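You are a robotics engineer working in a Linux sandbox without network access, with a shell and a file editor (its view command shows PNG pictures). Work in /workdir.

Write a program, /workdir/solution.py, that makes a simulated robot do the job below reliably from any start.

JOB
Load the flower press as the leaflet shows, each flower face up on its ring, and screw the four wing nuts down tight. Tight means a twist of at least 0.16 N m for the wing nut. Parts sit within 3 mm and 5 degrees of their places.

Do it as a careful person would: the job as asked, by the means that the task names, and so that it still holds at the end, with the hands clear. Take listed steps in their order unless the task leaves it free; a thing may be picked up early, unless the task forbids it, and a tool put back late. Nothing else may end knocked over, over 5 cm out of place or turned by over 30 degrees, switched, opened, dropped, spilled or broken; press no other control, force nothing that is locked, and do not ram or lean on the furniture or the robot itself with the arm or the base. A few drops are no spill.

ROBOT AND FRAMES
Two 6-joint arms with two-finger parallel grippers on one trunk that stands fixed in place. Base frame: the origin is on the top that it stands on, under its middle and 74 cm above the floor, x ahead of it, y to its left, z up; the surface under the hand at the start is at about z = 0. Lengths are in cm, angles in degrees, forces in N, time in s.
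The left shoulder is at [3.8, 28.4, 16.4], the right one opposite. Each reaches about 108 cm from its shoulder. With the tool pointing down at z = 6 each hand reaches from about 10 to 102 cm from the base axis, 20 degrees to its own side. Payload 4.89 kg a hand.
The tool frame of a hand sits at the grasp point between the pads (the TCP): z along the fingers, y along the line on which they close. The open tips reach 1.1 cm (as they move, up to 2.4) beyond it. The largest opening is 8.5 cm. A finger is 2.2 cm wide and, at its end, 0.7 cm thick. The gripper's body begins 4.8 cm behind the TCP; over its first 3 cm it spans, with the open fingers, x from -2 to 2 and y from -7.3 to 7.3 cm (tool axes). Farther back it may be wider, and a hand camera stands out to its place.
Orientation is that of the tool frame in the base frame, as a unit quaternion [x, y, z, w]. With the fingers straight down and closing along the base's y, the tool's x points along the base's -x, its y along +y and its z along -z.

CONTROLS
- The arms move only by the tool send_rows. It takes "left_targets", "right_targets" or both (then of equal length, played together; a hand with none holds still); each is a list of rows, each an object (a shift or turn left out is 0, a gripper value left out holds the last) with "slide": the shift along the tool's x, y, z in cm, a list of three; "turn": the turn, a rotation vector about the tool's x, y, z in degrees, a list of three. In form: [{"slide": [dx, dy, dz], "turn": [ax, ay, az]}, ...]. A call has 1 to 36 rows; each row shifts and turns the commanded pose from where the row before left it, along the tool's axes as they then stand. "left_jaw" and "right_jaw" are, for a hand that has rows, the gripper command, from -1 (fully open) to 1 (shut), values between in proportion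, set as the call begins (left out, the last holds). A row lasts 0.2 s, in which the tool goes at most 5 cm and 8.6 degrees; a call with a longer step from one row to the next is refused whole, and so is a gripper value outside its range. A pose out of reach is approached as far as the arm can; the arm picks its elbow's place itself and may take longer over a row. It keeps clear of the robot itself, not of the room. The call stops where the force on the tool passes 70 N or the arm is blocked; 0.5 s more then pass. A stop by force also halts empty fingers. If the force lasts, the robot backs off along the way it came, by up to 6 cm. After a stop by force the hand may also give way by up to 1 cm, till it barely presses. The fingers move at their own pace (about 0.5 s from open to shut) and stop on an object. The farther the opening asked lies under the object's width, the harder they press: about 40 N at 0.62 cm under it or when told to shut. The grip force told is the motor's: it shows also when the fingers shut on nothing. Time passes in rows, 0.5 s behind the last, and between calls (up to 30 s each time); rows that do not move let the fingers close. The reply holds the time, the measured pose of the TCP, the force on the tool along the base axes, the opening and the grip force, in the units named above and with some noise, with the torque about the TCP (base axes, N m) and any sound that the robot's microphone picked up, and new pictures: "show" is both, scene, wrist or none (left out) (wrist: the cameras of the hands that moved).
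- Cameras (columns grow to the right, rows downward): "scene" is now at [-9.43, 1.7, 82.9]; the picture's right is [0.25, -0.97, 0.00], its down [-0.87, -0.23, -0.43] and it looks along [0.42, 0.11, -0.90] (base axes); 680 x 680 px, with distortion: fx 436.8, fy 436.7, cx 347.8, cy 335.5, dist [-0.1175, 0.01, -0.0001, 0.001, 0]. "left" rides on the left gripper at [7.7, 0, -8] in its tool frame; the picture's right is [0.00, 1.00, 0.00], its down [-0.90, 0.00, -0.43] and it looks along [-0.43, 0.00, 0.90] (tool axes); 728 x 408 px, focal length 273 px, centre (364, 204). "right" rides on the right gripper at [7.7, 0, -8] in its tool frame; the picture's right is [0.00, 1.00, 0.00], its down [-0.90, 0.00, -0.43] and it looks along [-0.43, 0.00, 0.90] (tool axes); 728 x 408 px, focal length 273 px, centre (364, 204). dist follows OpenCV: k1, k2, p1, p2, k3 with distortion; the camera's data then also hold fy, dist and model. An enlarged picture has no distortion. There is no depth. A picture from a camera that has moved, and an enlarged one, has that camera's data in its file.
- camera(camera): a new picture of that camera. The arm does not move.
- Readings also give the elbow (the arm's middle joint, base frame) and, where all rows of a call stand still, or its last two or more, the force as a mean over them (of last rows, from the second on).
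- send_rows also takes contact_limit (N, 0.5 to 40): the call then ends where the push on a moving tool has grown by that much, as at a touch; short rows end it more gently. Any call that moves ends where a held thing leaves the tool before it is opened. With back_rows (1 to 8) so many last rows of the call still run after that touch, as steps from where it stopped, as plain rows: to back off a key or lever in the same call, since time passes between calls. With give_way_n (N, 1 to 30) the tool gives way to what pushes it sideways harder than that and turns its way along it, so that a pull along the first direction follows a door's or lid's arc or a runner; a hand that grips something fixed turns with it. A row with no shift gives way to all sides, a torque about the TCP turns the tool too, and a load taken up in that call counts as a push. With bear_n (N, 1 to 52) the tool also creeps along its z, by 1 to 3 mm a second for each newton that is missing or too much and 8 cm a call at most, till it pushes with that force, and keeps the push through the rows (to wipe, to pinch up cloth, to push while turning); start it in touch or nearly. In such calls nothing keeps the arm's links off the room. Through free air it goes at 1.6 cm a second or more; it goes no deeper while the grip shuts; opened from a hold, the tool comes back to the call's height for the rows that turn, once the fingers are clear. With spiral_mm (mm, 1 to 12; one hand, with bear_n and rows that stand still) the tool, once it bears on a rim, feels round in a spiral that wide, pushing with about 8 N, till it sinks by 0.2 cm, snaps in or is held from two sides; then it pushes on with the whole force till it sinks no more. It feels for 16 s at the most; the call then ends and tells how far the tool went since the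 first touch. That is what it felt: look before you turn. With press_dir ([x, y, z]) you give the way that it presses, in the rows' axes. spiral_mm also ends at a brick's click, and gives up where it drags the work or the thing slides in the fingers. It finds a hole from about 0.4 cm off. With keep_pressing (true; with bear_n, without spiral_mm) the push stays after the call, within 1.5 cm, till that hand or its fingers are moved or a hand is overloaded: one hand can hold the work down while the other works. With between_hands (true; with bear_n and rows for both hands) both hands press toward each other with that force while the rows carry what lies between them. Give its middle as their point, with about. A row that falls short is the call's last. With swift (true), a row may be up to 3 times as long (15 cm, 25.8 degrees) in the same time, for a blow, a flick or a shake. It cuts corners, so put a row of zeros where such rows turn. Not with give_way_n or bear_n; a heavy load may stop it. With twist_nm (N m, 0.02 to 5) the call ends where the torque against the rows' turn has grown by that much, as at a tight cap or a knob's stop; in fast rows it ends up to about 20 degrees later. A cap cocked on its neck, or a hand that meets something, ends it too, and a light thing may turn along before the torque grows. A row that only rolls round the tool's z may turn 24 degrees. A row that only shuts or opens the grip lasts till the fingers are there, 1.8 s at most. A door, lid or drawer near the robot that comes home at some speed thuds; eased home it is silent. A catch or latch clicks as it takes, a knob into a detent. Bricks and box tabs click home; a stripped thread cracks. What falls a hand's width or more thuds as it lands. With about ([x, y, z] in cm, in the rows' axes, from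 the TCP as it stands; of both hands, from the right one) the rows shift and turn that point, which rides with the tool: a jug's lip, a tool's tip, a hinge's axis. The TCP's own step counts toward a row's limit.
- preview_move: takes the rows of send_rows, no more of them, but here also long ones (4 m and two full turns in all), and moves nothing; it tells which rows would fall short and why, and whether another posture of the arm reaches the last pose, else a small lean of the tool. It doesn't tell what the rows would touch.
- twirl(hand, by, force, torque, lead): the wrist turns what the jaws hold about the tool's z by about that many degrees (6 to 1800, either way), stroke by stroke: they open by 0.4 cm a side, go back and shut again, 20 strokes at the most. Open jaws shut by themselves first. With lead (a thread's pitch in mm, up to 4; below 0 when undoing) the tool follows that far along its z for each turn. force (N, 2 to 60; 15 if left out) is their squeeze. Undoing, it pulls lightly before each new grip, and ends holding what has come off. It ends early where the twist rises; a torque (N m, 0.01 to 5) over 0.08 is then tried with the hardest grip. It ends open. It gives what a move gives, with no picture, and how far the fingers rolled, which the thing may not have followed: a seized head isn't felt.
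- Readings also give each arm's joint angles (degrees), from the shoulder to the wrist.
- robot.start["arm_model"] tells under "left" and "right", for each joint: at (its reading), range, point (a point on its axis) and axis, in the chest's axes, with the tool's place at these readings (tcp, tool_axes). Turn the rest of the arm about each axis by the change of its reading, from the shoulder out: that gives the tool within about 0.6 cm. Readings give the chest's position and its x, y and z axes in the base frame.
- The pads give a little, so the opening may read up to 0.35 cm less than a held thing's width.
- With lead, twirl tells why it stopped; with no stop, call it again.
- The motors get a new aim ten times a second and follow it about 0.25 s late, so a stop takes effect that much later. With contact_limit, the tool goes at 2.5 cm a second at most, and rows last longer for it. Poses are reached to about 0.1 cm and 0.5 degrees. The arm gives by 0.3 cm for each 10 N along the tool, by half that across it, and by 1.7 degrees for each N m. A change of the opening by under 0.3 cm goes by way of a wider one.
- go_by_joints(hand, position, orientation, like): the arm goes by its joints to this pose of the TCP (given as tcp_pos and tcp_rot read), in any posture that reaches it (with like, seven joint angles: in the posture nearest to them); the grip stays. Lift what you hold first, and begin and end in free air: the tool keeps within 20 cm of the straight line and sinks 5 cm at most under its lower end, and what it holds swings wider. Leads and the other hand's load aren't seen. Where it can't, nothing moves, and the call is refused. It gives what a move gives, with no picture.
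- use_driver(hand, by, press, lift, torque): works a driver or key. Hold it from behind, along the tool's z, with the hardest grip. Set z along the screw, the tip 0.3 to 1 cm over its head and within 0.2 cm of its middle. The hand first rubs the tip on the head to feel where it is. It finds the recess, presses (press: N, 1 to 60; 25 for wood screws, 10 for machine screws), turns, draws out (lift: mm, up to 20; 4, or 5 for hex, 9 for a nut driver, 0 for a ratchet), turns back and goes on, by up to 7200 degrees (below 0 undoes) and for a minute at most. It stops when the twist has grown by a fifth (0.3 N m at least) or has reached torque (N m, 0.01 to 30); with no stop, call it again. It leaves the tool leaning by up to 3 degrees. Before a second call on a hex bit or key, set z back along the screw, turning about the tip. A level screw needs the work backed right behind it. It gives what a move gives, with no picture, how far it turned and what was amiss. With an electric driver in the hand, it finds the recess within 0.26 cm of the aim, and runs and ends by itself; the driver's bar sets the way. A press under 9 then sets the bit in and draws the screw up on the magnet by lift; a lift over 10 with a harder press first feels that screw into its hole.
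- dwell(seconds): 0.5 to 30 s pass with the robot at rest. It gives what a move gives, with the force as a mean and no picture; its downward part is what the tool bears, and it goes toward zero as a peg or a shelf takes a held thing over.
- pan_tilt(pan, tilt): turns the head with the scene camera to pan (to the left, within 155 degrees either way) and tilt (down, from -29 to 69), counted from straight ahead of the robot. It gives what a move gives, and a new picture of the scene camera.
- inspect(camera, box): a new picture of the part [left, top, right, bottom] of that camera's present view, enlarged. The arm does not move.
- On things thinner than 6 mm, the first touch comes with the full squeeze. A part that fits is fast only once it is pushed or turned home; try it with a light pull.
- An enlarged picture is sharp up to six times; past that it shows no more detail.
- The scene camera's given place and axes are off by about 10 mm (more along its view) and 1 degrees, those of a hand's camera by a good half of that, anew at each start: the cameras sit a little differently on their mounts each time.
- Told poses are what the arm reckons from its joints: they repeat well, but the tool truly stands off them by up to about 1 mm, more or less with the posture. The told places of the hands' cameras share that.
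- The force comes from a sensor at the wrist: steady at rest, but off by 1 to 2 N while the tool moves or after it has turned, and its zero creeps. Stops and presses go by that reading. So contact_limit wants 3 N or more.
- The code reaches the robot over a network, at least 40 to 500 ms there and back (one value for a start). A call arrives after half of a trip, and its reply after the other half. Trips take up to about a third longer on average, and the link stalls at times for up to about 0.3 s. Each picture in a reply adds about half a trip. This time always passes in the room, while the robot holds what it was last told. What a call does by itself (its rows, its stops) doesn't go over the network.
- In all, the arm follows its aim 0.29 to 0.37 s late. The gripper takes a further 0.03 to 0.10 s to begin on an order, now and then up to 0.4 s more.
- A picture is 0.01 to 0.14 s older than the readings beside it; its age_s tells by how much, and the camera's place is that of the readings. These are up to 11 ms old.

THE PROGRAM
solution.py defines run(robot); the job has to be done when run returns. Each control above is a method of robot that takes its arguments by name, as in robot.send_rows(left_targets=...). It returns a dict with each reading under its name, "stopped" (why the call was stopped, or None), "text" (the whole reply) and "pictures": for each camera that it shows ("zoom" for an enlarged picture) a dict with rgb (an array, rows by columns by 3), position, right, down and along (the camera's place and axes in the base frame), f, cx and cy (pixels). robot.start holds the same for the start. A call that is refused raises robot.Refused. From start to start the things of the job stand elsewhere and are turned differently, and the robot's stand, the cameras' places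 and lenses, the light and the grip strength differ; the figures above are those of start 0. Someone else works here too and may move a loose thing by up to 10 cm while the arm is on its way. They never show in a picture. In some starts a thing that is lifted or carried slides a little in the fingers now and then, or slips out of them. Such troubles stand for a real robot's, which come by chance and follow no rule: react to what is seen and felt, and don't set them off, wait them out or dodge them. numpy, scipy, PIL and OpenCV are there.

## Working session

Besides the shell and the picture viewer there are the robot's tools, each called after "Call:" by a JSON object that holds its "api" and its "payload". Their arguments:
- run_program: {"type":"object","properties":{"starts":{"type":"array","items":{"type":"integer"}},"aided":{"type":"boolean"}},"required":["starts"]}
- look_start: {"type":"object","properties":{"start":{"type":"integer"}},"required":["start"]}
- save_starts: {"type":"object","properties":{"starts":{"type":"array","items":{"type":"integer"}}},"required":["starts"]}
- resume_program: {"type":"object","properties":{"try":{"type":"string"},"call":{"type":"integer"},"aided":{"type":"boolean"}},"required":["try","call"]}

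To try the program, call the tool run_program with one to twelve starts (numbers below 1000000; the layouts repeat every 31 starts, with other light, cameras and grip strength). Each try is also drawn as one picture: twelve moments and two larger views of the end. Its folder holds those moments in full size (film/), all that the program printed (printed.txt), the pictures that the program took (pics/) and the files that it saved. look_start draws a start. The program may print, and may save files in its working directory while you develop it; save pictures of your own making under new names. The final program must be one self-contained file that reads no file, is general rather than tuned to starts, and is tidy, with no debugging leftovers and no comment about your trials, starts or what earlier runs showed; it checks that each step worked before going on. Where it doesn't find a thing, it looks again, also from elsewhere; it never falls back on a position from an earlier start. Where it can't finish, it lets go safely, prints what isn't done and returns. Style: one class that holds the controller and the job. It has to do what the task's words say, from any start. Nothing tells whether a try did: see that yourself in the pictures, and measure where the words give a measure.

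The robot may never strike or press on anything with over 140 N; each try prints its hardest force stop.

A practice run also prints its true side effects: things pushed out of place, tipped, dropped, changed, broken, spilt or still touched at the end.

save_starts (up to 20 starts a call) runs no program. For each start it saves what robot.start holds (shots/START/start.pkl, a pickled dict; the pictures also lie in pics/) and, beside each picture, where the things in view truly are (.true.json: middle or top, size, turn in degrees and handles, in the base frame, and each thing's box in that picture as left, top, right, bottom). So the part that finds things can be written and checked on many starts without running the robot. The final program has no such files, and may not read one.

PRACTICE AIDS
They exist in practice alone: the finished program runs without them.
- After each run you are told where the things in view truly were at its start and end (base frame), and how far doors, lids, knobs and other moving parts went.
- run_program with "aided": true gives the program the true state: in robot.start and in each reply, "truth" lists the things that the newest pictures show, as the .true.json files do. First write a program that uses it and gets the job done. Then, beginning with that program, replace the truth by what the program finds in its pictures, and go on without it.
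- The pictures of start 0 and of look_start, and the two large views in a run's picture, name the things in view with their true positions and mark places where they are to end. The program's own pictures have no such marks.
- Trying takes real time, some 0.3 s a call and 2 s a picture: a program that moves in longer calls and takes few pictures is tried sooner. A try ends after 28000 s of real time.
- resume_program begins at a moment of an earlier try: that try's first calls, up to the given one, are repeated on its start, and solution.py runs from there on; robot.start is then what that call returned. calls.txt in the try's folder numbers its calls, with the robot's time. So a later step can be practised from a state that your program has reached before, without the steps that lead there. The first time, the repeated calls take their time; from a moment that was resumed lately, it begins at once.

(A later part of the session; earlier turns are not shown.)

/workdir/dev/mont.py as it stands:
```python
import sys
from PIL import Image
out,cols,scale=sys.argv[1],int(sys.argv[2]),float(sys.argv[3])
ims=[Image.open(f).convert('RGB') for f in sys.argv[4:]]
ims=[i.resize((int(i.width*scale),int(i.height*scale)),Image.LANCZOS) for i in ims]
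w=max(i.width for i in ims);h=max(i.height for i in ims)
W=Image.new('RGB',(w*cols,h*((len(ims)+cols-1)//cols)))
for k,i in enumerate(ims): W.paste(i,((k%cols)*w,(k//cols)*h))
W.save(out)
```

```bash
cd /workdir && sed -n 90,95p src/20_motion.py; sed -n 1,30p src/55_pick.py; for s in 1 12 15; do echo "== $s"; grep -v -E "preview|brass|sight|stroke" runs/052_start$s/log.txt | awk '/checkpoint s8/{f=1} f' | cut -c1-200 | head -70; done
```

```text
    def viewpoint(self, hand, position, yaw, slant):
        """Tool pose that puts the camera at a position, looking down and slant degrees toward yaw."""
        axes = self.spin(UP, yaw) @ self.spin((0, 1, 0), 180 - slant) @ self.spin(UP, 90)
        return self.frame(position, axes) @ np.linalg.inv(self.mounts[hand] @ self.corrections[hand])

    # ------------------------------------------------- gripping from above

    def grip_pose(self, grip, pose, yaw, lean=0):
        """Tool pose for a grip on a part; a finger that leans reaches down with its corner."""
        size = GRIPS[grip]
        corner = pose[:3, 3] + self.spin(UP, yaw) @ (FINGER_HALF * (1 + lean / 50), 0, -size.depth)
        return self.pointing_down(corner, yaw, lean) @ self.frame((FINGER_HALF, 0, -self.tip_reach(size.width)))

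    def lookouts(self, grip, pose, yaw, lean=0):
        """Two tool poses above a part: one with the camera over it, one ready to go down."""
        ready = self.shifted(self.grip_pose(grip, pose, yaw, lean), (8 if grip == "board" else 4.5) * UP)
        return [self.shifted(ready, self.spin(UP, yaw) @ (self.mounts["left"][0, 3], 0, 5)), ready]

    def grips(self, thing, lean=0):
        """Grips and yaws for a part: a washer across its rail, a nut by its wing tips or, to move it, by its boss."""
        yaw = self.yaw_of(thing.pose)
        if thing.kind == "nut" and lean:
            return [(grip, yaw + turn + half) for grip, turn in (
                ("boss", 0), ("boss", 25), ("boss", -25), ("nut", 90), ("nut", 78), ("nut", 102)) for half in (0, 180)]
        if thing.kind == "nut":
            return [("nut", yaw + 90), ("nut", yaw + 270)]
        if thing.kind == "washer" and self.rail is not None and abs(thing.pose[2, 3] - WASHER_TOP) < 0.3:
            return [("washer", self.rail), ("washer", self.rail + 180)]
        return [(thing.kind, turn) for turn in range(0, 360, 30)]

    def pick_plans(self, things, leans):
        """Ways to grip one of the parts, those with enough room and little travel first."""
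        plans = []
        for thing, hand, lean in product(things, self.arms, leans):
            for grip, yaw in self.grips(thing, lean):
== 1
[594s #468] checkpoint s8
[596s #473] pick nut right [ 34.15 -16.14   1.  ] nut 406.722 0 3.777 0
[602s #479] locate nut [ 34.11 -16.46   0.98] miss 0.015
[609s #483] gripped right [34.1, -16.46, 2.76] F [0.0, 0.0, -0.1] T [0.0, 0.0, -0.01] w 3.81 22.4 
[610s #485] in hand nut 1.246 [-0.02  0.02  0.    0.    0.    0.  ]
[614s #489] tip 0.87 [-0.03 -0.02  0.  ]
[616s #491] in hand nut 1.244 [ 0.01  0.01  0.    0.   -0.   -0.  ]
[624s #496] threaded nut 0.647
[651s #507] pick nut left [ 25.74 -43.3    1.  ] nut 376.567 0 0.064 145
[661s #513] locate nut [ 25.56 -43.67   0.9 ] miss 0.004
[670s #519] gripped left [25.61, -43.64, 2.68] F [0.1, 0.0, 0.3] T [0.01, 0.01, -0.01] w 3.81 21.9 
[671s #521] in hand nut 1.228 [ 0.03 -0.09  0.   -0.    0.    0.  ]
[676s #525] tip 0.899 [-0.05  0.    0.  ]
[678s #527] in hand nut 1.207 [ 0.02  0.09  0.   -0.   -0.   -0.  ]
[687s #533] threaded nut 0.716
[698s #542] pick nut right [ 12.14 -30.14   1.  ] boss 84.663 -35 1.596 0
[714s #549] locate nut [ 11.92 -30.79   0.95] miss 0.035
[721s #553] gripped right [11.94, -30.0, 2.71] F [-0.3, -0.2, 0.2] T [0.03, -0.06, 0.03] w 1.57 21.8 
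[723s #555] in hand nut 0.867 [-0.02  0.    0.   -0.   -0.   -0.  ]
[726s #559] in hand nut 0.873 [ 0.01 -0.02  0.   -0.   -0.   -0.  ]
[732s #564] pick nut right [ 17.83 -13.15   3.56] nut 341.527 0 0.825 0
[739s #570] locate nut [ 17.83 -13.14   3.51] miss 0.006
[746s #574] gripped right [17.81, -13.14, 5.28] F [0.3, -0.5, 0.2] T [0.06, 0.03, 0.02] w 3.81 22.3 
[747s #576] in hand nut 1.255 [-0.06  0.03  0.   -0.   -0.   -0.  ]
[752s #580] tip 0.851 [ 0.   -0.02  0.  ]
[754s #582] in hand nut 1.232 [ 0.07  0.01 -0.    0.   -0.   -0.  ]
[762s #588] threaded nut 0.617
[776s #608] pick nut left [24.11 -5.37  1.  ] nut 260.585 -35 0.009 0
[782s #611] SETBACK a nut is not where it was
[876s #702] SETBACK no hand has room to grip a nut
[1008s #798] SETBACK no hand has room to grip a nut
[1085s #855] pick nut left [ 15.47 -37.32   1.  ] nut 366.169 -62 1.002 145
[1107s #865] SETBACK the left hand has no clear way to [ 16. -38.   7.]
[1225s #960] SETBACK no hand has room to grip a nut
== 12
[686s #470] checkpoint s8
[700s #478] pick nut left [ 45.42 -27.14   1.  ] nut 345.59 0 3.682 0
[707s #484] locate nut [ 45.43 -27.15   0.9 ] miss 0.015
[715s #488] gripped left [45.48, -27.13, 2.66] F [-0.3, 0.6, 0.1] T [-0.08, -0.04, 0.01] w 3.8 11.7 
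[716s #490] in hand nut 1.326 [-0.02 -0.04  0.    0.    0.   -0.  ]
[721s #494] tip 0.868 [ 0.   -0.02  0.  ]
[724s #496] in hand nut 1.333 [ 0.03 -0.03 -0.    0.    0.   -0.  ]
[731s #500] threaded nut 0.727
[743s #509] pick nut right [ 54.9  -39.95   1.  ] nut 405.194 0 3.777 0
[751s #515] locate nut [ 54.98 -40.07   0.94] miss 0.017
[758s #519] gripped right [54.98, -40.06, 2.66] F [0.0, 0.3, -0.1] T [-0.04, 0.01, 0.02] w 3.8 11.5 
[760s #521] in hand nut 1.021 [-0.03 -0.    0.    0.   -0.    0.  ]
[766s #525] tip 0.872 [-0.02  0.03  0.  ]
[768s #527] in hand nut 1.02 [ 0.01 -0.03  0.   -0.   -0.   -0.  ]
[777s #532] threaded nut 0.68
[798s #542] pick nut left [  7.2  -20.85   1.  ] nut 333.154 0 2.063 90
[807s #548] locate nut [  7.1  -21.14   0.91] miss 0.005
[815s #552] gripped left [7.09, -21.19, 2.64] F [-0.4, 0.2, 0.1] T [-0.04, -0.04, -0.01] w 3.8 10.8 
[817s #554] in hand nut 1.298 [-0.11  0.05  0.   -0.    0.    0.  ]
[822s #558] tip 0.911 [-0.02 -0.02  0.  ]
[824s #560] in hand nut 1.317 [ 0.03 -0.08  0.    0.    0.    0.  ]
[832s #564] threaded nut 0.732
[844s #573] pick nut left [10.26 -7.11  1.  ] nut 360.308 -20 1.68 0
[852s #579] locate nut [10.07 -7.26  0.93] miss 0.022
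[859s #583] gripped left [10.46, -7.14, 2.94] F [0.3, -0.1, 0.0] T [0.02, 0.02, 0.0] w 3.84 13.6 
[861s #585] in hand nut 1.097 [-0.03 -0.02  0.   -0.    0.   -0.  ]
[865s #589] in hand nut 1.101 [-0.08  0.02  0.   -0.    0.    0.  ]
[873s #594] pick nut left [18.88 18.16  3.46] nut 381.093 0 0.741 0
[878s #600] locate nut [18.84 18.14  3.45] miss 0.012
[885s #604] gripped left [18.85, 18.15, 5.26] F [-0.1, 0.0, 0.2] T [0.0, -0.01, 0.0] w 3.8 13.8 
[887s #606] in hand nut 1.294 [-0.07 -0.09  0.   -0.    0.    0.  ]
[892s #610] tip 0.943 [0.02 0.   0.  ]
[894s #612] in hand nut 1.244 [ 0.02 -0.09  0.    0.   -0.    0.  ]
[903s #618] pushing again 0.24
[905s #619] threaded nut 0.3
[906s #621] in hand nut 0.431 [-0.09 -0.15  0.    0.   -0.    0.  ]
[912s #624] pushing again 0.389
[914s #625] threaded nut 0.569
[960s #642] pick nut left [14.04  6.88  1.  ] nut 340.335 0 2.009 0
[977s #646] SETBACK a nut is not where it was
[990s #658] pick nut left [14.45  6.76  1.  ] nut 158.419 0 1.986 0
[996s #661] SETBACK a nut is not where it was
[1011s #673] pick nut left [45.24 -6.75  1.  ] nut -71.042 0 1.741 0
[1015s #676] SETBACK a nut is not where it was
[1028s #688] pick nut left [14.12  6.91  1.  ] nut 341.755 0 1.947 0
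[1033s #691] SETBACK a nut is not where it was
[1046s #703] pick nut left [14.58  6.76  1.  ] nut 159.586 0 1.946 0
[1051s #706] SETBACK a nut is not where it was
[1072s #720] pick nut right [45.27 -6.8   1.  ] nut 109.889 0 1.28 0
== 15
[672s #614] checkpoint s8
[674s #620] pick nut right [ 51.98 -29.69   1.  ] nut 381.425 0 3.777 0
[681s #626] locate nut [ 52.17 -30.41   0.95] miss 0.027
[687s #630] gripped right [52.18, -30.44, 2.75] F [-1.5, 0.2, 2.7] T [-0.05, -0.03, -0.01] w 3.82 11.3 
[688s #632] in hand nut 1.183 [-0.02  0.    0.    0.    0.    0.  ]
[694s #636] tip 0.876 [-0.03  0.03  0.  ]
[695s #638] in hand nut 1.118 [ 0.02 -0.02  0.    0.   -0.    0.  ]
[701s #642] threaded nut 0.657
[705s #650] pick nut right [ 43.36 -16.87   1.  ] nut 332.629 0 3.777 0
[712s #656] locate nut [ 43.58 -17.21   1.05] miss 0.048
[718s #660] gripped right [43.57, -17.24, 2.84] F [0.3, -0.7, -1.1] T [0.11, 0.03, -0.01] w 3.82 11.7 
[719s #662] in hand nut 1.18 [ 0.03 -0.02  0.    0.   -0.    0.  ]
[724s #666] tip 0.902 [-0.02 -0.03  0.  ]
[726s #668] in hand nut 1.035 [-0.06  0.01  0.    0.   -0.   -0.  ]
[734s #674] threaded nut 0.626
[744s #684] pick nut left [ 28.68 -32.69   1.  ] nut 392.783 0 0.632 0
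[750s #692] SETBACK the left hand has no clear way to [ 29. -31.   7.]
[765s #706] pick nut right [ 28.35 -31.2    1.  ] nut 407.403 0 2.183 0
[770s #712] locate nut [ 28.48 -31.31   1.72] miss 0.011
[776s #716] gripped right [28.48, -31.29, 3.41] F [-0.9, 0.2, -0.2] T [-0.01, -0.13, -0.02] w 3.82 11.8 
[778s #718] in hand nut 1.202 [ 0.05 -0.06  0.   -0.    0.    0.  ]
[782s #722] tip 0.825 [0.   0.04 0.  ]
[784s #724] in hand nut 1.174 [-0.    0.04  0.   -0.    0.   -0.  ]
[792s #730] threaded nut 0.704
[796s #737] pick nut right [  6.81 -27.39   1.  ] nut 140.235 -35 2.951 0
[805s #743] locate nut [  8.05 -27.83   0.89] miss 0.023
[813s #748] gripped right [8.31, -27.18, 2.92] F [0.5, -0.7, -0.5] T [0.0, 0.07, -0.08] w 3.85 11.0 
[815s #750] in hand nut 1.089 [ 0.01 -0.    0.    0.    0.    0.  ]
[818s #754] in hand nut 1.084 [-0.02 -0.   -0.    0.   -0.   -0.  ]
[824s #759] pick nut right [23.28 -5.27  3.44] nut 428.613 0 0.789 0
[828s #765] locate nut [23.27 -5.24  3.49] miss 0.004
[834s #769] gripped right [23.25, -5.16, 5.23] F [0.2, 1.5, 0.9] T [-0.21, 0.04, -0.04] w 3.82 12.3 
[835s #771] in hand nut 1.134 [0.11 0.   0.   0.   0.   0.  ]
[839s #775] tip 0.907 [-0.02 -0.02  0.  ]
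[841s #777] in hand nut 1.02 [ 0.03 -0.03  0.   -0.   -0.   -0.  ]
[847s #781] threaded nut 0.643
[851s #787] checkpoint s9
[856s #798] locate nut [36.6  19.19  8.03] miss 0.02
[1022s #929] probe -66.9 [-0.01 -0.02 -0.01  0.16  0.2   0.21  0.26] -0.02
[1023s #930] checkpoint s10
[1029s #941] locate nut [24.22  6.8   7.92] miss 0.007
[1230s #1119] probe -72.7 [ 0.   -0.03 -0.01  0.19  0.24] -0.01
[1232s #1120] checkpoint s11
[1238s #1131] locate nut [36.64  6.79  7.99] miss 0.027
[1420s #1286] probe -69.8 [0.02 0.   0.   0.2  0.23 0.28] 0.0
[1421s #1287] checkpoint s12
[1428s #1298] locate nut [24.23 19.18  8.03] miss 0.02
[1499s #1373] SETBACK the wrist does not turn
[1513s #1391] locate nut [24.22 19.18  7.95] miss 0.022
[1580s #1466] SETBACK the wrist does not turn
[1594s #1484] locate nut [24.19 19.21  7.92] miss 0.01
[1662s #1559] SETBACK the wrist does not turn
[1676s #1577] locate nut [24.21 19.18  7.95] miss 0.006
[1744s #1652] SETBACK the wrist does not turn
[1758s #1670] locate nut [24.19 19.2   7.95] miss 0.018
[1826s #1745] SETBACK the wrist does not turn
[1840s #1763] locate nut [24.22 19.19  7.91] miss 0.002
```

```bash
cd /workdir && sed -n '/^#1298 /,/^#1316 /p' runs/052_start15/text.txt | cut -c1-420; echo; sed -n '/^#606 /,/^#632 /p' runs/052_start12/text.txt | cut -c1-380; grep -n "board\|SETBACK" runs/052_start15/log.txt | grep -v "sight\|preview" | head -40 | cut -c1-200
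```

```text
#1298 inspect {'camera': 'right', 'box': [223, 134, 507, 293]} 2.56 times; it has an f, cx and cy of its own
#1299 preview_move {'right_targets': 15} r=None j=None w=None F=None every row is in reach
#1300 send_rows {'right_targets': 13, 'right_jaw': 0.5058823529411764} r=[24.19, 19.1, 13.32] j=[61.3, 24.1, 0.0, 92.8, 116.9, 90.0, -102.6] w=2.09 F=[0.2, -0.5, -1.0] right joints allow a turn about the tool's z of: [170.0, -70.0]
#1301 send_rows {'right_targets': 1, 'right_jaw': 0.5058823529411764} r=[24.18, 19.1, 13.33] j=[61.3, 24.1, 0.0, 92.8, 117.0, 90.0, -102.5] w=2.09 F=[0.3, -0.6, -0.6] left_mean force: [-0.02, 0.61, 0.01] | right_mean force: [0.24, -0.88, -0.83] | right joints allow a turn about the tool's z of: [170.0, -70.0]
#1302 send_rows {'right_targets': 8, 'contact_limit': 5} r=[24.22, 19.25, 9.77] j=[61.3, 26.5, 0.0, 94.9, 121.5, 90.0, -102.4] w=2.09 F=[0.1, 0.6, 0.2] right joints allow a turn about the tool's z of: [160.0, -70.0]
#1303 send_rows {'right_targets': 13, 'twist_nm': 0.2} r=[24.27, 19.23, 9.72] j=[61.4, 26.7, 0.0, 94.6, 121.1, 90.2, 63.8] w=2.16 F=[-1.7, -0.9, 3.3] right hand out of reach, approached as far as the arm can: row 11 (row 11: the arm would meet the other arm; short by 0.0 cm and 5.0 degrees) | right joints allow a turn about the tool's z of: [0.0, -240.0]
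#1304 send_rows {'right_targets': 1} r=[24.27, 19.23, 9.72] j=[61.3, 26.7, 0.0, 94.6, 121.1, 90.2, 63.6] w=2.16 F=[-2.2, -0.8, 3.2] right hand out of reach, approached as far as the arm can: row 1 (row 1: the arm would meet the other arm; short by 0.0 cm and 8.0 degrees) | right joints allow a turn about the tool's z of: [0.0, -240.0]
#1305 send_rows {'right_targets': 1} r=[24.27, 19.23, 9.72] j=[61.3, 26.7, 0.0, 94.6, 121.1, 90.2, 63.6] w=2.16 F=[-2.2, -1.0, 3.6] right hand out of reach, approached as far as the arm can: row 1 (row 1: the arm would meet the other arm; short by 0.0 cm and 8.0 degrees) | right joints allow a turn about the tool's z of: [0.0, -240.0]
#1306 send_rows {'right_targets': 1} r=[24.27, 19.23, 9.72] j=[61.3, 26.7, 0.0, 94.6, 121.1, 90.2, 63.6] w=2.16 F=[-2.1, -1.0, 3.5] right hand out of reach, approached as far as the arm can: row 1 (row 1: the arm would meet the other arm; short by 0.0 cm and 8.0 degrees) | right joints allow a turn about the tool's z of: [0.0, -240.0]
#1307 send_rows {'right_targets': 1} r=[24.27, 19.23, 9.72] j=[61.3, 26.7, 0.0, 94.6, 121.1, 90.2, 63.6] w=2.16 F=[-2.3, -1.2, 3.5] right hand out of reach, approached as far as the arm can: row 1 (row 1: the arm would meet the other arm; short by 0.0 cm and 8.0 degrees) | right joints allow a turn about the tool's z of: [0.0, -240.0]
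#1308 send_rows {'right_targets': 1} r=[24.27, 19.23, 9.72] j=[61.3, 26.7, 0.0, 94.6, 121.1, 90.2, 63.6] w=2.16 F=[-2.1, -1.1, 3.9] right hand out of reach, approached as far as the arm can: row 1 (row 1: the arm would meet the other arm; short by 0.0 cm and 8.0 degrees) | right joints allow a turn about the tool's z of: [0.0, -240.0]
#1309 send_rows {'right_targets': 1} r=[24.27, 19.23, 9.72] j=[61.3, 26.7, 0.0, 94.6, 121.1, 90.2, 63.6] w=2.16 F=[-2.0, -1.0, 3.4] right hand out of reach, approached as far as the arm can: row 1 (row 1: the arm would meet the other arm; short by 0.0 cm and 8.0 degrees) | right joints allow a turn about the tool's z of: [0.0, -240.0]
#1310 send_rows {'right_targets': 1} r=[24.27, 19.23, 9.72] j=[61.3, 26.7, 0.0, 94.6, 121.1, 90.2, 63.6] w=2.16 F=[-2.1, -1.4, 3.6] right hand out of reach, approached as far as the arm can: row 1 (row 1: the arm would meet the other arm; short by 0.0 cm and 8.0 degrees) | right joints allow a turn about the tool's z of: [0.0, -240.0]
#1311 send_rows {'right_targets': 1} r=[24.27, 19.23, 9.72] j=[61.3, 26.7, 0.0, 94.6, 121.1, 90.2, 63.6] w=2.16 F=[-1.9, -1.3, 3.4] right hand out of reach, approached as far as the arm can: row 1 (row 1: the arm would meet the other arm; short by 0.0 cm and 8.0 degrees) | right joints allow a turn about the tool's z of: [0.0, -240.0]
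#1312 send_rows {'right_targets': 1} r=[24.27, 19.23, 9.72] j=[61.3, 26.7, 0.0, 94.6, 121.1, 90.2, 63.6] w=2.16 F=[-2.0, -1.0, 3.5] right hand out of reach, approached as far as the arm can: row 1 (row 1: the arm would meet the other arm; short by 0.0 cm and 8.0 degrees) | right joints allow a turn about the tool's z of: [0.0, -240.0]
#1313 send_rows {'right_targets': 1} r=[24.27, 19.23, 9.72] j=[61.3, 26.7, 0.0, 94.6, 121.1, 90.2, 63.6] w=2.16 F=[-1.9, -1.0, 3.5] right hand out of reach, approached as far as the arm can: row 1 (row 1: the arm would meet the other arm; short by 0.0 cm and 8.0 degrees) | right joints allow a turn about the tool's z of: [0.0, -240.0]
#1314 send_rows {'right_targets': 1} r=[24.27, 19.23, 9.72] j=[61.3, 26.7, 0.0, 94.6, 121.1, 90.2, 63.6] w=2.16 F=[-2.0, -1.0, 3.7] right hand out of reach, approached as far as the arm can: row 1 (row 1: the arm would meet the other arm; short by 0.0 cm and 8.0 degrees) | right joints allow a turn about the tool's z of: [0.0, -240.0]
#1315 send_rows {'right_targets': 1} r=[24.27, 19.23, 9.72] j=[61.3, 26.7, 0.0, 94.6, 121.1, 90.2, 63.6] w=2.16 F=[-2.0, -1.0, 3.9] right hand out of reach, approached as far as the arm can: row 1 (row 1: the arm would meet the other arm; short by 0.0 cm and 8.0 degrees) | right joints allow a turn about the tool's z of: [0.0, -240.0]
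#1316 send_rows {'right_targets': 1} r=[24.27, 19.23, 9.72] j=[61.3, 26.7, 0.0, 94.6, 121.1, 90.2, 63.6] w=2.16 F=[-1.9, -1.0, 3.7] right hand out of reach, approached as far as the arm can: row 1 (row 1: the arm would meet the other arm; short by 0.0 cm and 8.0 degrees) | right joints allow a turn about the tool's z of: [0.0, -240.0]

#606 inspect {'camera': 'left', 'box': [262, 209, 473, 327]} 3.45 times; it has an f, cx and cy of its own
#607 preview_move {'left_targets': 16} l=None j=None w=None F=None every row is in reach
#608 preview_move {'left_targets': 14} l=None j=None w=None F=None every row is in reach
#609 send_rows {'left_targets': 12} l=[28.03, 2.37, 20.05] j=[43.8, -4.2, 0.0, 116.0, 111.9, 90.2, -17.2] w=3.8 F=[1.5, -1.7, 0.1] left joints allow a turn about the tool's z of: [150.0, -190.0]
#610 inspect {'camera': 'left', 'box': [304, 30, 426, 98]} 5.97 times; it has an f, cx and cy of its own
#611 send_rows {'left_targets': 4} l=[24.24, 9.09, 12.4] j=[40.3, -10.3, 0.0, 133.8, 123.7, 90.2, -20.7] w=3.8 F=[2.0, -2.3, 0.5] left joints allow a turn about the tool's z of: [150.0, -190.0]
#612 inspect {'camera': 'left', 'box': [261, 211, 470, 328]} 3.48 times; it has an f, cx and cy of its own
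#613 send_rows {'left_targets': 2} l=[24.33, 9.29, 11.18] j=[39.9, -9.1, 0.0, 135.1, 126.1, 90.2, -21.1] w=3.72 F=[1.6, -1.8, 1.2] left joints allow a turn about the tool's z of: [150.0, -190.0]
#614 send_rows {'left_targets': 1} l=[24.34, 9.29, 10.95] j=[39.9, -8.9, 0.0, 135.3, 126.5, 90.2, -21.1] w=3.72 F=[1.6, -2.5, 0.9] left joints allow a turn about the tool's z of: [150.0, -190.0]
#615 send_rows {'left_targets': 1} l=[24.22, 9.28, 10.97] j=[40.1, -9.0, 0.0, 135.3, 126.5, 90.2, -20.9] w=3.72 F=[1.9, -2.1, 0.6] left joints allow a turn about the tool's z of: [150.0, -190.0]
#616 send_rows {'left_targets': 1} l=[24.33, 9.4, 10.95] j=[39.8, -9.0, 0.0, 135.4, 126.5, 90.2, -21.2] w=3.72 F=[1.6, -1.8, 0.6] left joints allow a turn about the tool's z of: [150.0, -190.0]
#617 send_rows {'left_targets': 1} l=[24.21, 9.27, 11.03] j=[40.1, -9.0, 0.0, 135.3, 126.4, 90.2, -20.9] w=3.72 F=[1.5, -1.9, 0.1] left joints allow a turn about the tool's z of: [150.0, -190.0]
#618 send_rows {'left_targets': 13, 'contact_limit': 4} l=[24.27, 9.28, 10.27] j=[40.0, -8.1, 0.0, 135.9, 127.9, 90.2, -21.0] w=3.67 F=[0.4, 0.1, 0.3] left joints allow a turn about the tool's z of: [150.0, -190.0] | stopped in row 9 (left hand): the force on the tool changed by as much as was asked; the commanded pose now lies on the row's line, as far along as the tool got
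#619 send_rows {'left_targets': 10, 'contact_limit': 4} l=[24.32, 9.29, 10.21] j=[40.0, -8.0, 0.0, 136.0, 128.1, 90.2, -21.0] w=3.59 F=[0.3, 0.0, 0.1] left joints allow a turn about the tool's z of: [150.0, -190.0] | stopped in row 5 (left hand): the force on the tool changed by as much as was asked; the commanded pose now lies on the row's line, as far along as the tool got
#620 send_rows {'left_targets': 1} l=[24.23, 9.28, 11.25] j=[40.0, -9.3, 0.0, 135.0, 125.9, 90.2, -20.9] w=3.59 F=[0.4, -0.4, -0.4] left joints allow a turn about the tool's z of: [150.0, -190.0]
#621 inspect {'camera': 'left', 'box': [261, 213, 470, 330]} 3.48 times; it has an f, cx and cy of its own
#622 send_rows {'left_targets': 1} l=[24.31, 9.49, 11.15] j=[39.7, -9.4, 0.0, 135.3, 126.1, 90.2, -21.3] w=3.59 F=[-0.1, -0.4, -0.6] left joints allow a turn about the tool's z of: [150.0, -190.0]
#623 send_rows {'left_targets': 1} l=[24.31, 9.47, 11.03] j=[39.7, -9.3, 0.0, 135.4, 126.3, 90.2, -21.3] w=3.59 F=[0.2, -0.3, -0.7] left joints allow a turn about the tool's z of: [150.0, -190.0]
#624 send_rows {'left_targets': 13, 'contact_limit': 4} l=[24.27, 9.48, 10.12] j=[39.7, -8.2, 0.0, 136.3, 128.2, 90.2, -21.2] w=3.57 F=[-0.1, -0.1, 0.2] left joints allow a turn about the tool's z of: [150.0, -190.0] | stopped in row 10 (left hand): the force on the tool changed by as much as was asked; the commanded pose now lies on the row's line, as far along as the tool got
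#625 send_rows {'left_targets': 8, 'contact_limit': 4} l=[24.37, 9.5, 9.94] j=[39.6, -8.0, 0.0, 136.4, 128.5, 90.2, -21.4] w=3.49 F=[0.1, 0.4, 0.0] left joints allow a turn about the tool's z of: [150.0, -190.0] | stopped in row 6 (left hand): the force on the tool changed by as much as was asked; the commanded pose now lies on the row's line, as far along as the tool got
#626 send_rows {'left_targets': 1, 'left_jaw': -0.09411764705882364} l=[24.28, 9.48, 9.94] j=[39.7, -8.0, 0.0, 136.4, 128.5, 90.2, -21.3] w=4.6 F=[0.2, -0.1, -0.3] left_mean force: [0.07, 0.05, 0.04] | right_mean force: [-3.17, -0.89, 1.17] | left joints allow a turn about the tool's z of: [150.0, -190.0]
#627 send_rows {'left_targets': 2} l=[24.32, 9.45, 13.95] j=[39.5, -12.3, 0.0, 132.6, 120.5, 89.9, -21.4] w=4.6 F=[0.4, -0.3, -0.1] left joints allow a turn about the tool's z of: [150.0, -190.0]
#628 preview_move {'left_targets': 9} l=None j=None w=None F=None every row is in reach
#629 preview_move {'left_targets': 9} l=None j=None w=None F=None every row is in reach
#630 send_rows {'left_targets': 7} l=[30.72, -2.72, 27.76] j=[49.5, 6.5, 0.0, 91.8, 90.0, 97.4, -39.1] w=4.6 F=[0.8, -0.6, 0.4] left joints allow a turn about the tool's z of: [130.0, -210.0]
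#631 inspect {'camera': 'left', 'box': [162, 21, 564, 247]} 1.81 times; it has an f, cx and cy of its own
#632 preview_move {'left_targets': 36} l=None j=None w=None F=None every row is in reach
4:[123s #100] [('pot', 59, 63), ('leaflet', 53, 4), ('wall', 73, 4), ('stack', 31, 13), ('bolts', 31, 13), ('pad', 49, 40), ('pad', 26, 32), ('pad', 20, 55), ('board', 23, -5), ('daisy', 43, 13), ('da
86:[380s #325] pick board left [23.22 -5.09  3.88] board 300 0 7.687 0
89:[385s #331] locate board [23.13 -5.27  3.76] miss 0.03
91:[393s #337] in hand board 0.605 [-0.    0.03  0.06 -0.3   0.14  0.05]
92:[396s #341] in hand board 0.52 [-0.03  0.04 -0.   -0.11 -0.02  0.13]
93:[402s #346] board short 2.66
94:[403s #348] in hand board 0.507 [ 0.07  0.14  0.41  1.94 -2.43 -1.42]
95:[406s #351] board short 3.089
96:[407s #353] in hand board 0.493 [ 0.15  0.2   0.36  2.93 -1.72  0.02]
97:[414s #359] board short 2.966
98:[414s #361] in hand board 0.421 [0.08 0.22 0.44 4.68 1.89 0.37]
99:[421s #367] board short 3.445
100:[422s #369] in hand board 0.434 [-0.02  0.07 -0.1   4.98  0.23  2.02]
101:[428s #375] board short 3.338
102:[429s #377] in hand board 0.408 [-0.09 -0.01 -0.21  3.62  1.04  0.96]
103:[432s #380] board short 3.142
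104:[433s #381] SETBACK the top board does not go over the bolts
105:[433s #382] in hand board 0.579 [-0.17 -0.4  -0.42 -0.04  0.91  2.54]
106:[446s #394] pick board left [23.08 -5.32  3.83] board 300 0 7.661 0
109:[451s #400] locate board [23.07 -5.28  3.71] miss 0.039
111:[458s #406] in hand board 0.605 [ 0.05  0.04  0.07 -0.29 -0.07  0.09]
112:[462s #410] in hand board 0.513 [ 0.05  0.1   0.36  1.77 -1.02 -1.55]
113:[465s #412] board short 3.058
114:[466s #414] in hand board 0.454 [ 0.14  0.3   0.41  3.05 -1.89 -0.38]
115:[472s #420] board short 3.007
116:[473s #422] in hand board 0.467 [ 0.15  0.27  0.51  4.26 -0.78  0.48]
117:[479s #428] board short 3.556
118:[480s #430] in hand board 0.408 [-0.02  0.04 -0.09  2.88 -1.01 -0.13]
119:[486s #436] board short 3.514
120:[487s #438] in hand board 0.421 [ 0.07  0.05 -0.17  3.28 -0.32 -0.11]
121:[493s #444] board short 3.369
122:[494s #446] in hand board 0.441 [-0.07 -0.08 -0.19  2.48 -0.26 -0.13]
123:[497s #449] board short 3.156
124:[498s #450] SETBACK the top board does not go over the bolts
125:[498s #451] in hand board 0.546 [-0.31 -0.47 -0.5  -0.38  1.19  3.93]
126:[510s #463] pick board left [23.25 -5.26  3.85] board 300 0 7.682 0
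129:[516s #469] locate board [23.24 -5.28  3.62] miss 0.027
131:[523s #475] in hand board 0.605 [-0.02  0.05  0.17 -0.18 -0.06  0.01]
132:[526s #479] in hand board 0.586 [ 0.05  0.03  0.04 -0.02  0.16 -0.06]
133:[537s #485] board short 0.125
```

```bash
cd /workdir && cat dev/pm.py; ls runs/052_start12/pics | tail -32 | tr '\n' ' '; python3 dev/pm.py 3 0.7 052_start12:606,612,621,631,646,661
```

```text
# pm.py cols scale run:call ...
import sys,subprocess
exec(open('/workdir/dev/off.py').read())
fs=[pic('runs/'+a.split(':')[0],int(c)) for a in sys.argv[3:] for c in a.split(':')[1].split(',')]
print(fs); subprocess.run(['python3','dev/mont.py','/tmp/m.png',*sys.argv[1:3],*fs])
700_zoom.json 700_zoom.png 707_left.json 707_left.png 711_zoom.json 711_zoom.png 715_zoom.json 715_zoom.png 723_left.json 723_left.png 727_zoom.json 727_zoom.png 731_zoom.json 731_zoom.png 738_left.json 738_left.png 742_zoom.json 742_zoom.png 746_zoom.json 746_zoom.png 753_left.json 753_left.png 757_zoom.json 757_zoom.png 761_zoom.json 761_zoom.png 769_left.json 769_left.png 773_zoom.json 773_zoom.png 779_zoom.json 779_zoom.png ['runs/052_start12/pics/659_zoom.png', 'runs/052_start12/pics/665_zoom.png', 'runs/052_start12/pics/674_zoom.png', 'runs/052_start12/pics/685_zoom.png', 'runs/052_start12/pics/700_zoom.png', 'runs/052_start12/pics/715_zoom.png']
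```

View /tmp/m.png

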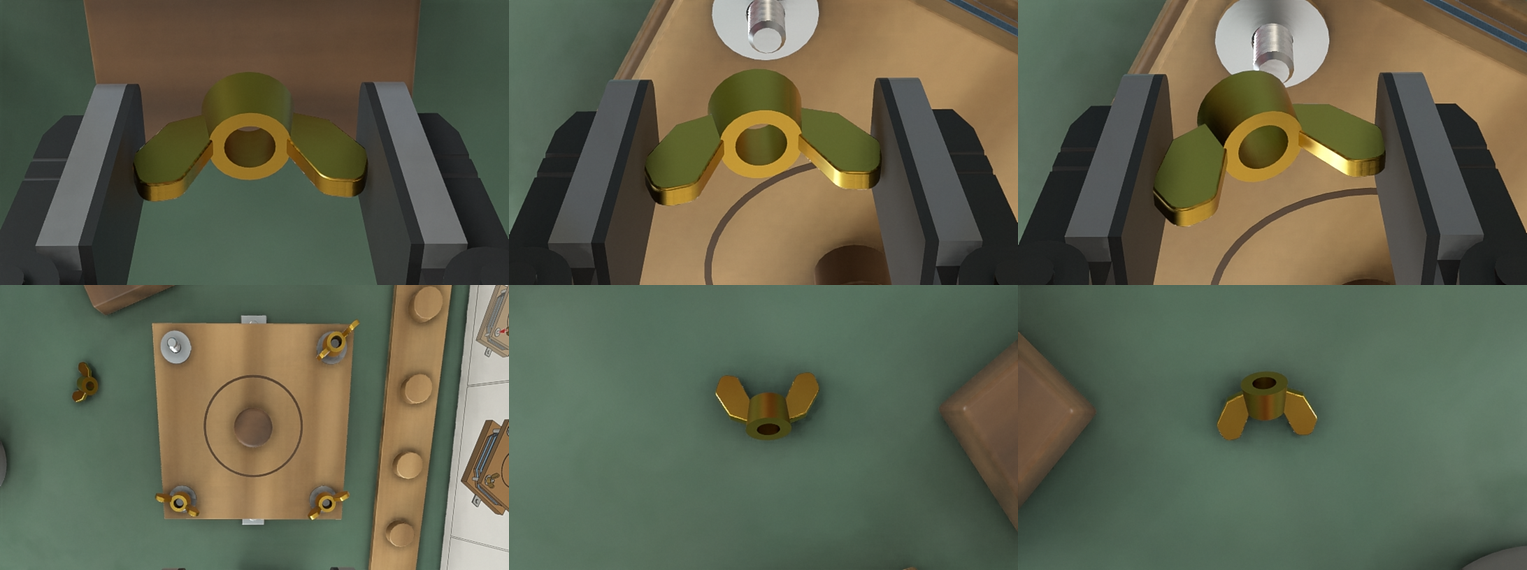

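```bash
cd /workdir && python3 dev/pm.py 2 1.0 052_start15:337,341,348,410; for d in runs/04[5-9]_* runs/05*; do [ -f $d/log.txt ] && echo "$d $(grep -E 'pick board' $d/log.txt | awk '{print $5}' | head -1) $(grep -E 'board short' $d/log.txt | awk '{print $5}' | tr '\n' ' ')"; done; sed -n '/^#337 /,/^#348 /p' runs/052_start15/text.txt | cut -c1-260
```

```text
['runs/052_start15/pics/374_zoom.png', 'runs/052_start15/pics/378_zoom.png', 'runs/052_start15/pics/386_zoom.png', 'runs/052_start15/pics/450_zoom.png']
runs/045_start0  
runs/045_start14  
runs/045_start3 left 0.045 
runs/046_start3  
runs/047_start0 left 0.048 
runs/047_start1 left -0.014 
runs/047_start11 right 0.005 
runs/047_start13 right 0.048 
runs/047_start14 left 0.13 
runs/047_start2 left 0.115 
runs/047_start4 left 0.046 
runs/047_start6 left 0.084 
runs/048_start6  
runs/049_start1 left -0.006 
runs/049_start11 right 0.054 
runs/049_start13 right 0.008 
runs/049_start3 left 0.196 
runs/049_start4 left 0.029 
runs/049_start5 left 0.003 
runs/049_start7 left 0.01 
runs/049_start8 left -0.001 
runs/052_start1 left -0.007 
runs/052_start10 right 0.015 
runs/052_start12 left 0.039 
runs/052_start13 right 0.012 
runs/052_start15 left 2.66 3.089 2.966 3.445 3.338 3.142 3.058 3.007 3.556 3.514 3.369 3.156 0.125 
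runs/052_start3 left 0.046 
runs/052_start5 left 0.028 
runs/052_start9 left 0.048 
#337 inspect {'camera': 'left', 'box': [0, 0, 728, 408]} 1.00 times; it has an f, cx and cy of its own
#338 preview_move {'left_targets': 10} l=None j=None w=None F=None every row is in reach
#339 preview_move {'left_targets': 10} l=None j=None w=None F=None every row is in reach
#340 send_rows {'left_targets': 9} l=[30.39, 13.07, 14.2] j=[29.4, -11.5, 0.0, 131.6, 120.0, 90.3, -59.0] w=2.95 F=[-0.1, 0.1, -2.9] left joints allow a turn about the tool's z of: [110.0, -230.0]
#341 inspect {'camera': 'left', 'box': [0, 0, 728, 408]} 1.00 times; it has an f, cx and cy of its own
#342 send_rows {'left_targets': 3} l=[30.5, 12.84, 12.22] j=[29.6, -9.2, 0.0, 133.2, 123.9, 90.3, -59.2] w=2.95 F=[0.3, 0.0, -2.5] left joints allow a turn about the tool's z of: [110.0, -230.0]
#343 send_rows {'left_targets': 1} l=[30.44, 12.94, 12.18] j=[29.5, -9.3, 0.0, 133.4, 124.0, 90.3, -59.3] w=2.95 F=[0.4, 0.0, -1.9] left joints allow a turn about the tool's z of: [110.0, -230.0]
#344 send_rows {'left_targets': 1} l=[30.53, 13.0, 12.2] j=[29.4, -9.3, 0.0, 133.3, 124.0, 90.3, -59.5] w=2.95 F=[0.3, -0.2, -2.3] left joints allow a turn about the tool's z of: [110.0, -230.0]
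#345 send_rows {'left_targets': 1} l=[30.48, 12.89, 12.17] j=[29.6, -9.2, 0.0, 133.3, 124.0, 90.4, -59.2] w=2.95 F=[0.3, -0.2, -2.7] left joints allow a turn about the tool's z of: [110.0, -230.0]
#346 send_rows {'left_targets': 24, 'contact_limit': 7} l=[30.5, 12.91, 11.65] j=[29.5, -8.7, 0.0, 133.8, 125.1, 90.4, -59.4] w=2.95 F=[-0.5, 1.1, -2.8] left joints allow a turn about the tool's z of: [110.0, -230.0] | stopped in row 7 (left hand): the force o
#347 send_rows {'left_targets': 2} l=[30.47, 12.94, 12.78] j=[29.5, -9.9, 0.0, 132.7, 122.8, 90.3, -59.3] w=2.95 F=[-0.3, -0.2, -3.2] left joints allow a turn about the tool's z of: [110.0, -230.0]
#348 inspect {'camera': 'left', 'box': [0, 0, 728, 408]} 1.00 times; it has an f, cx and cy of its own
```

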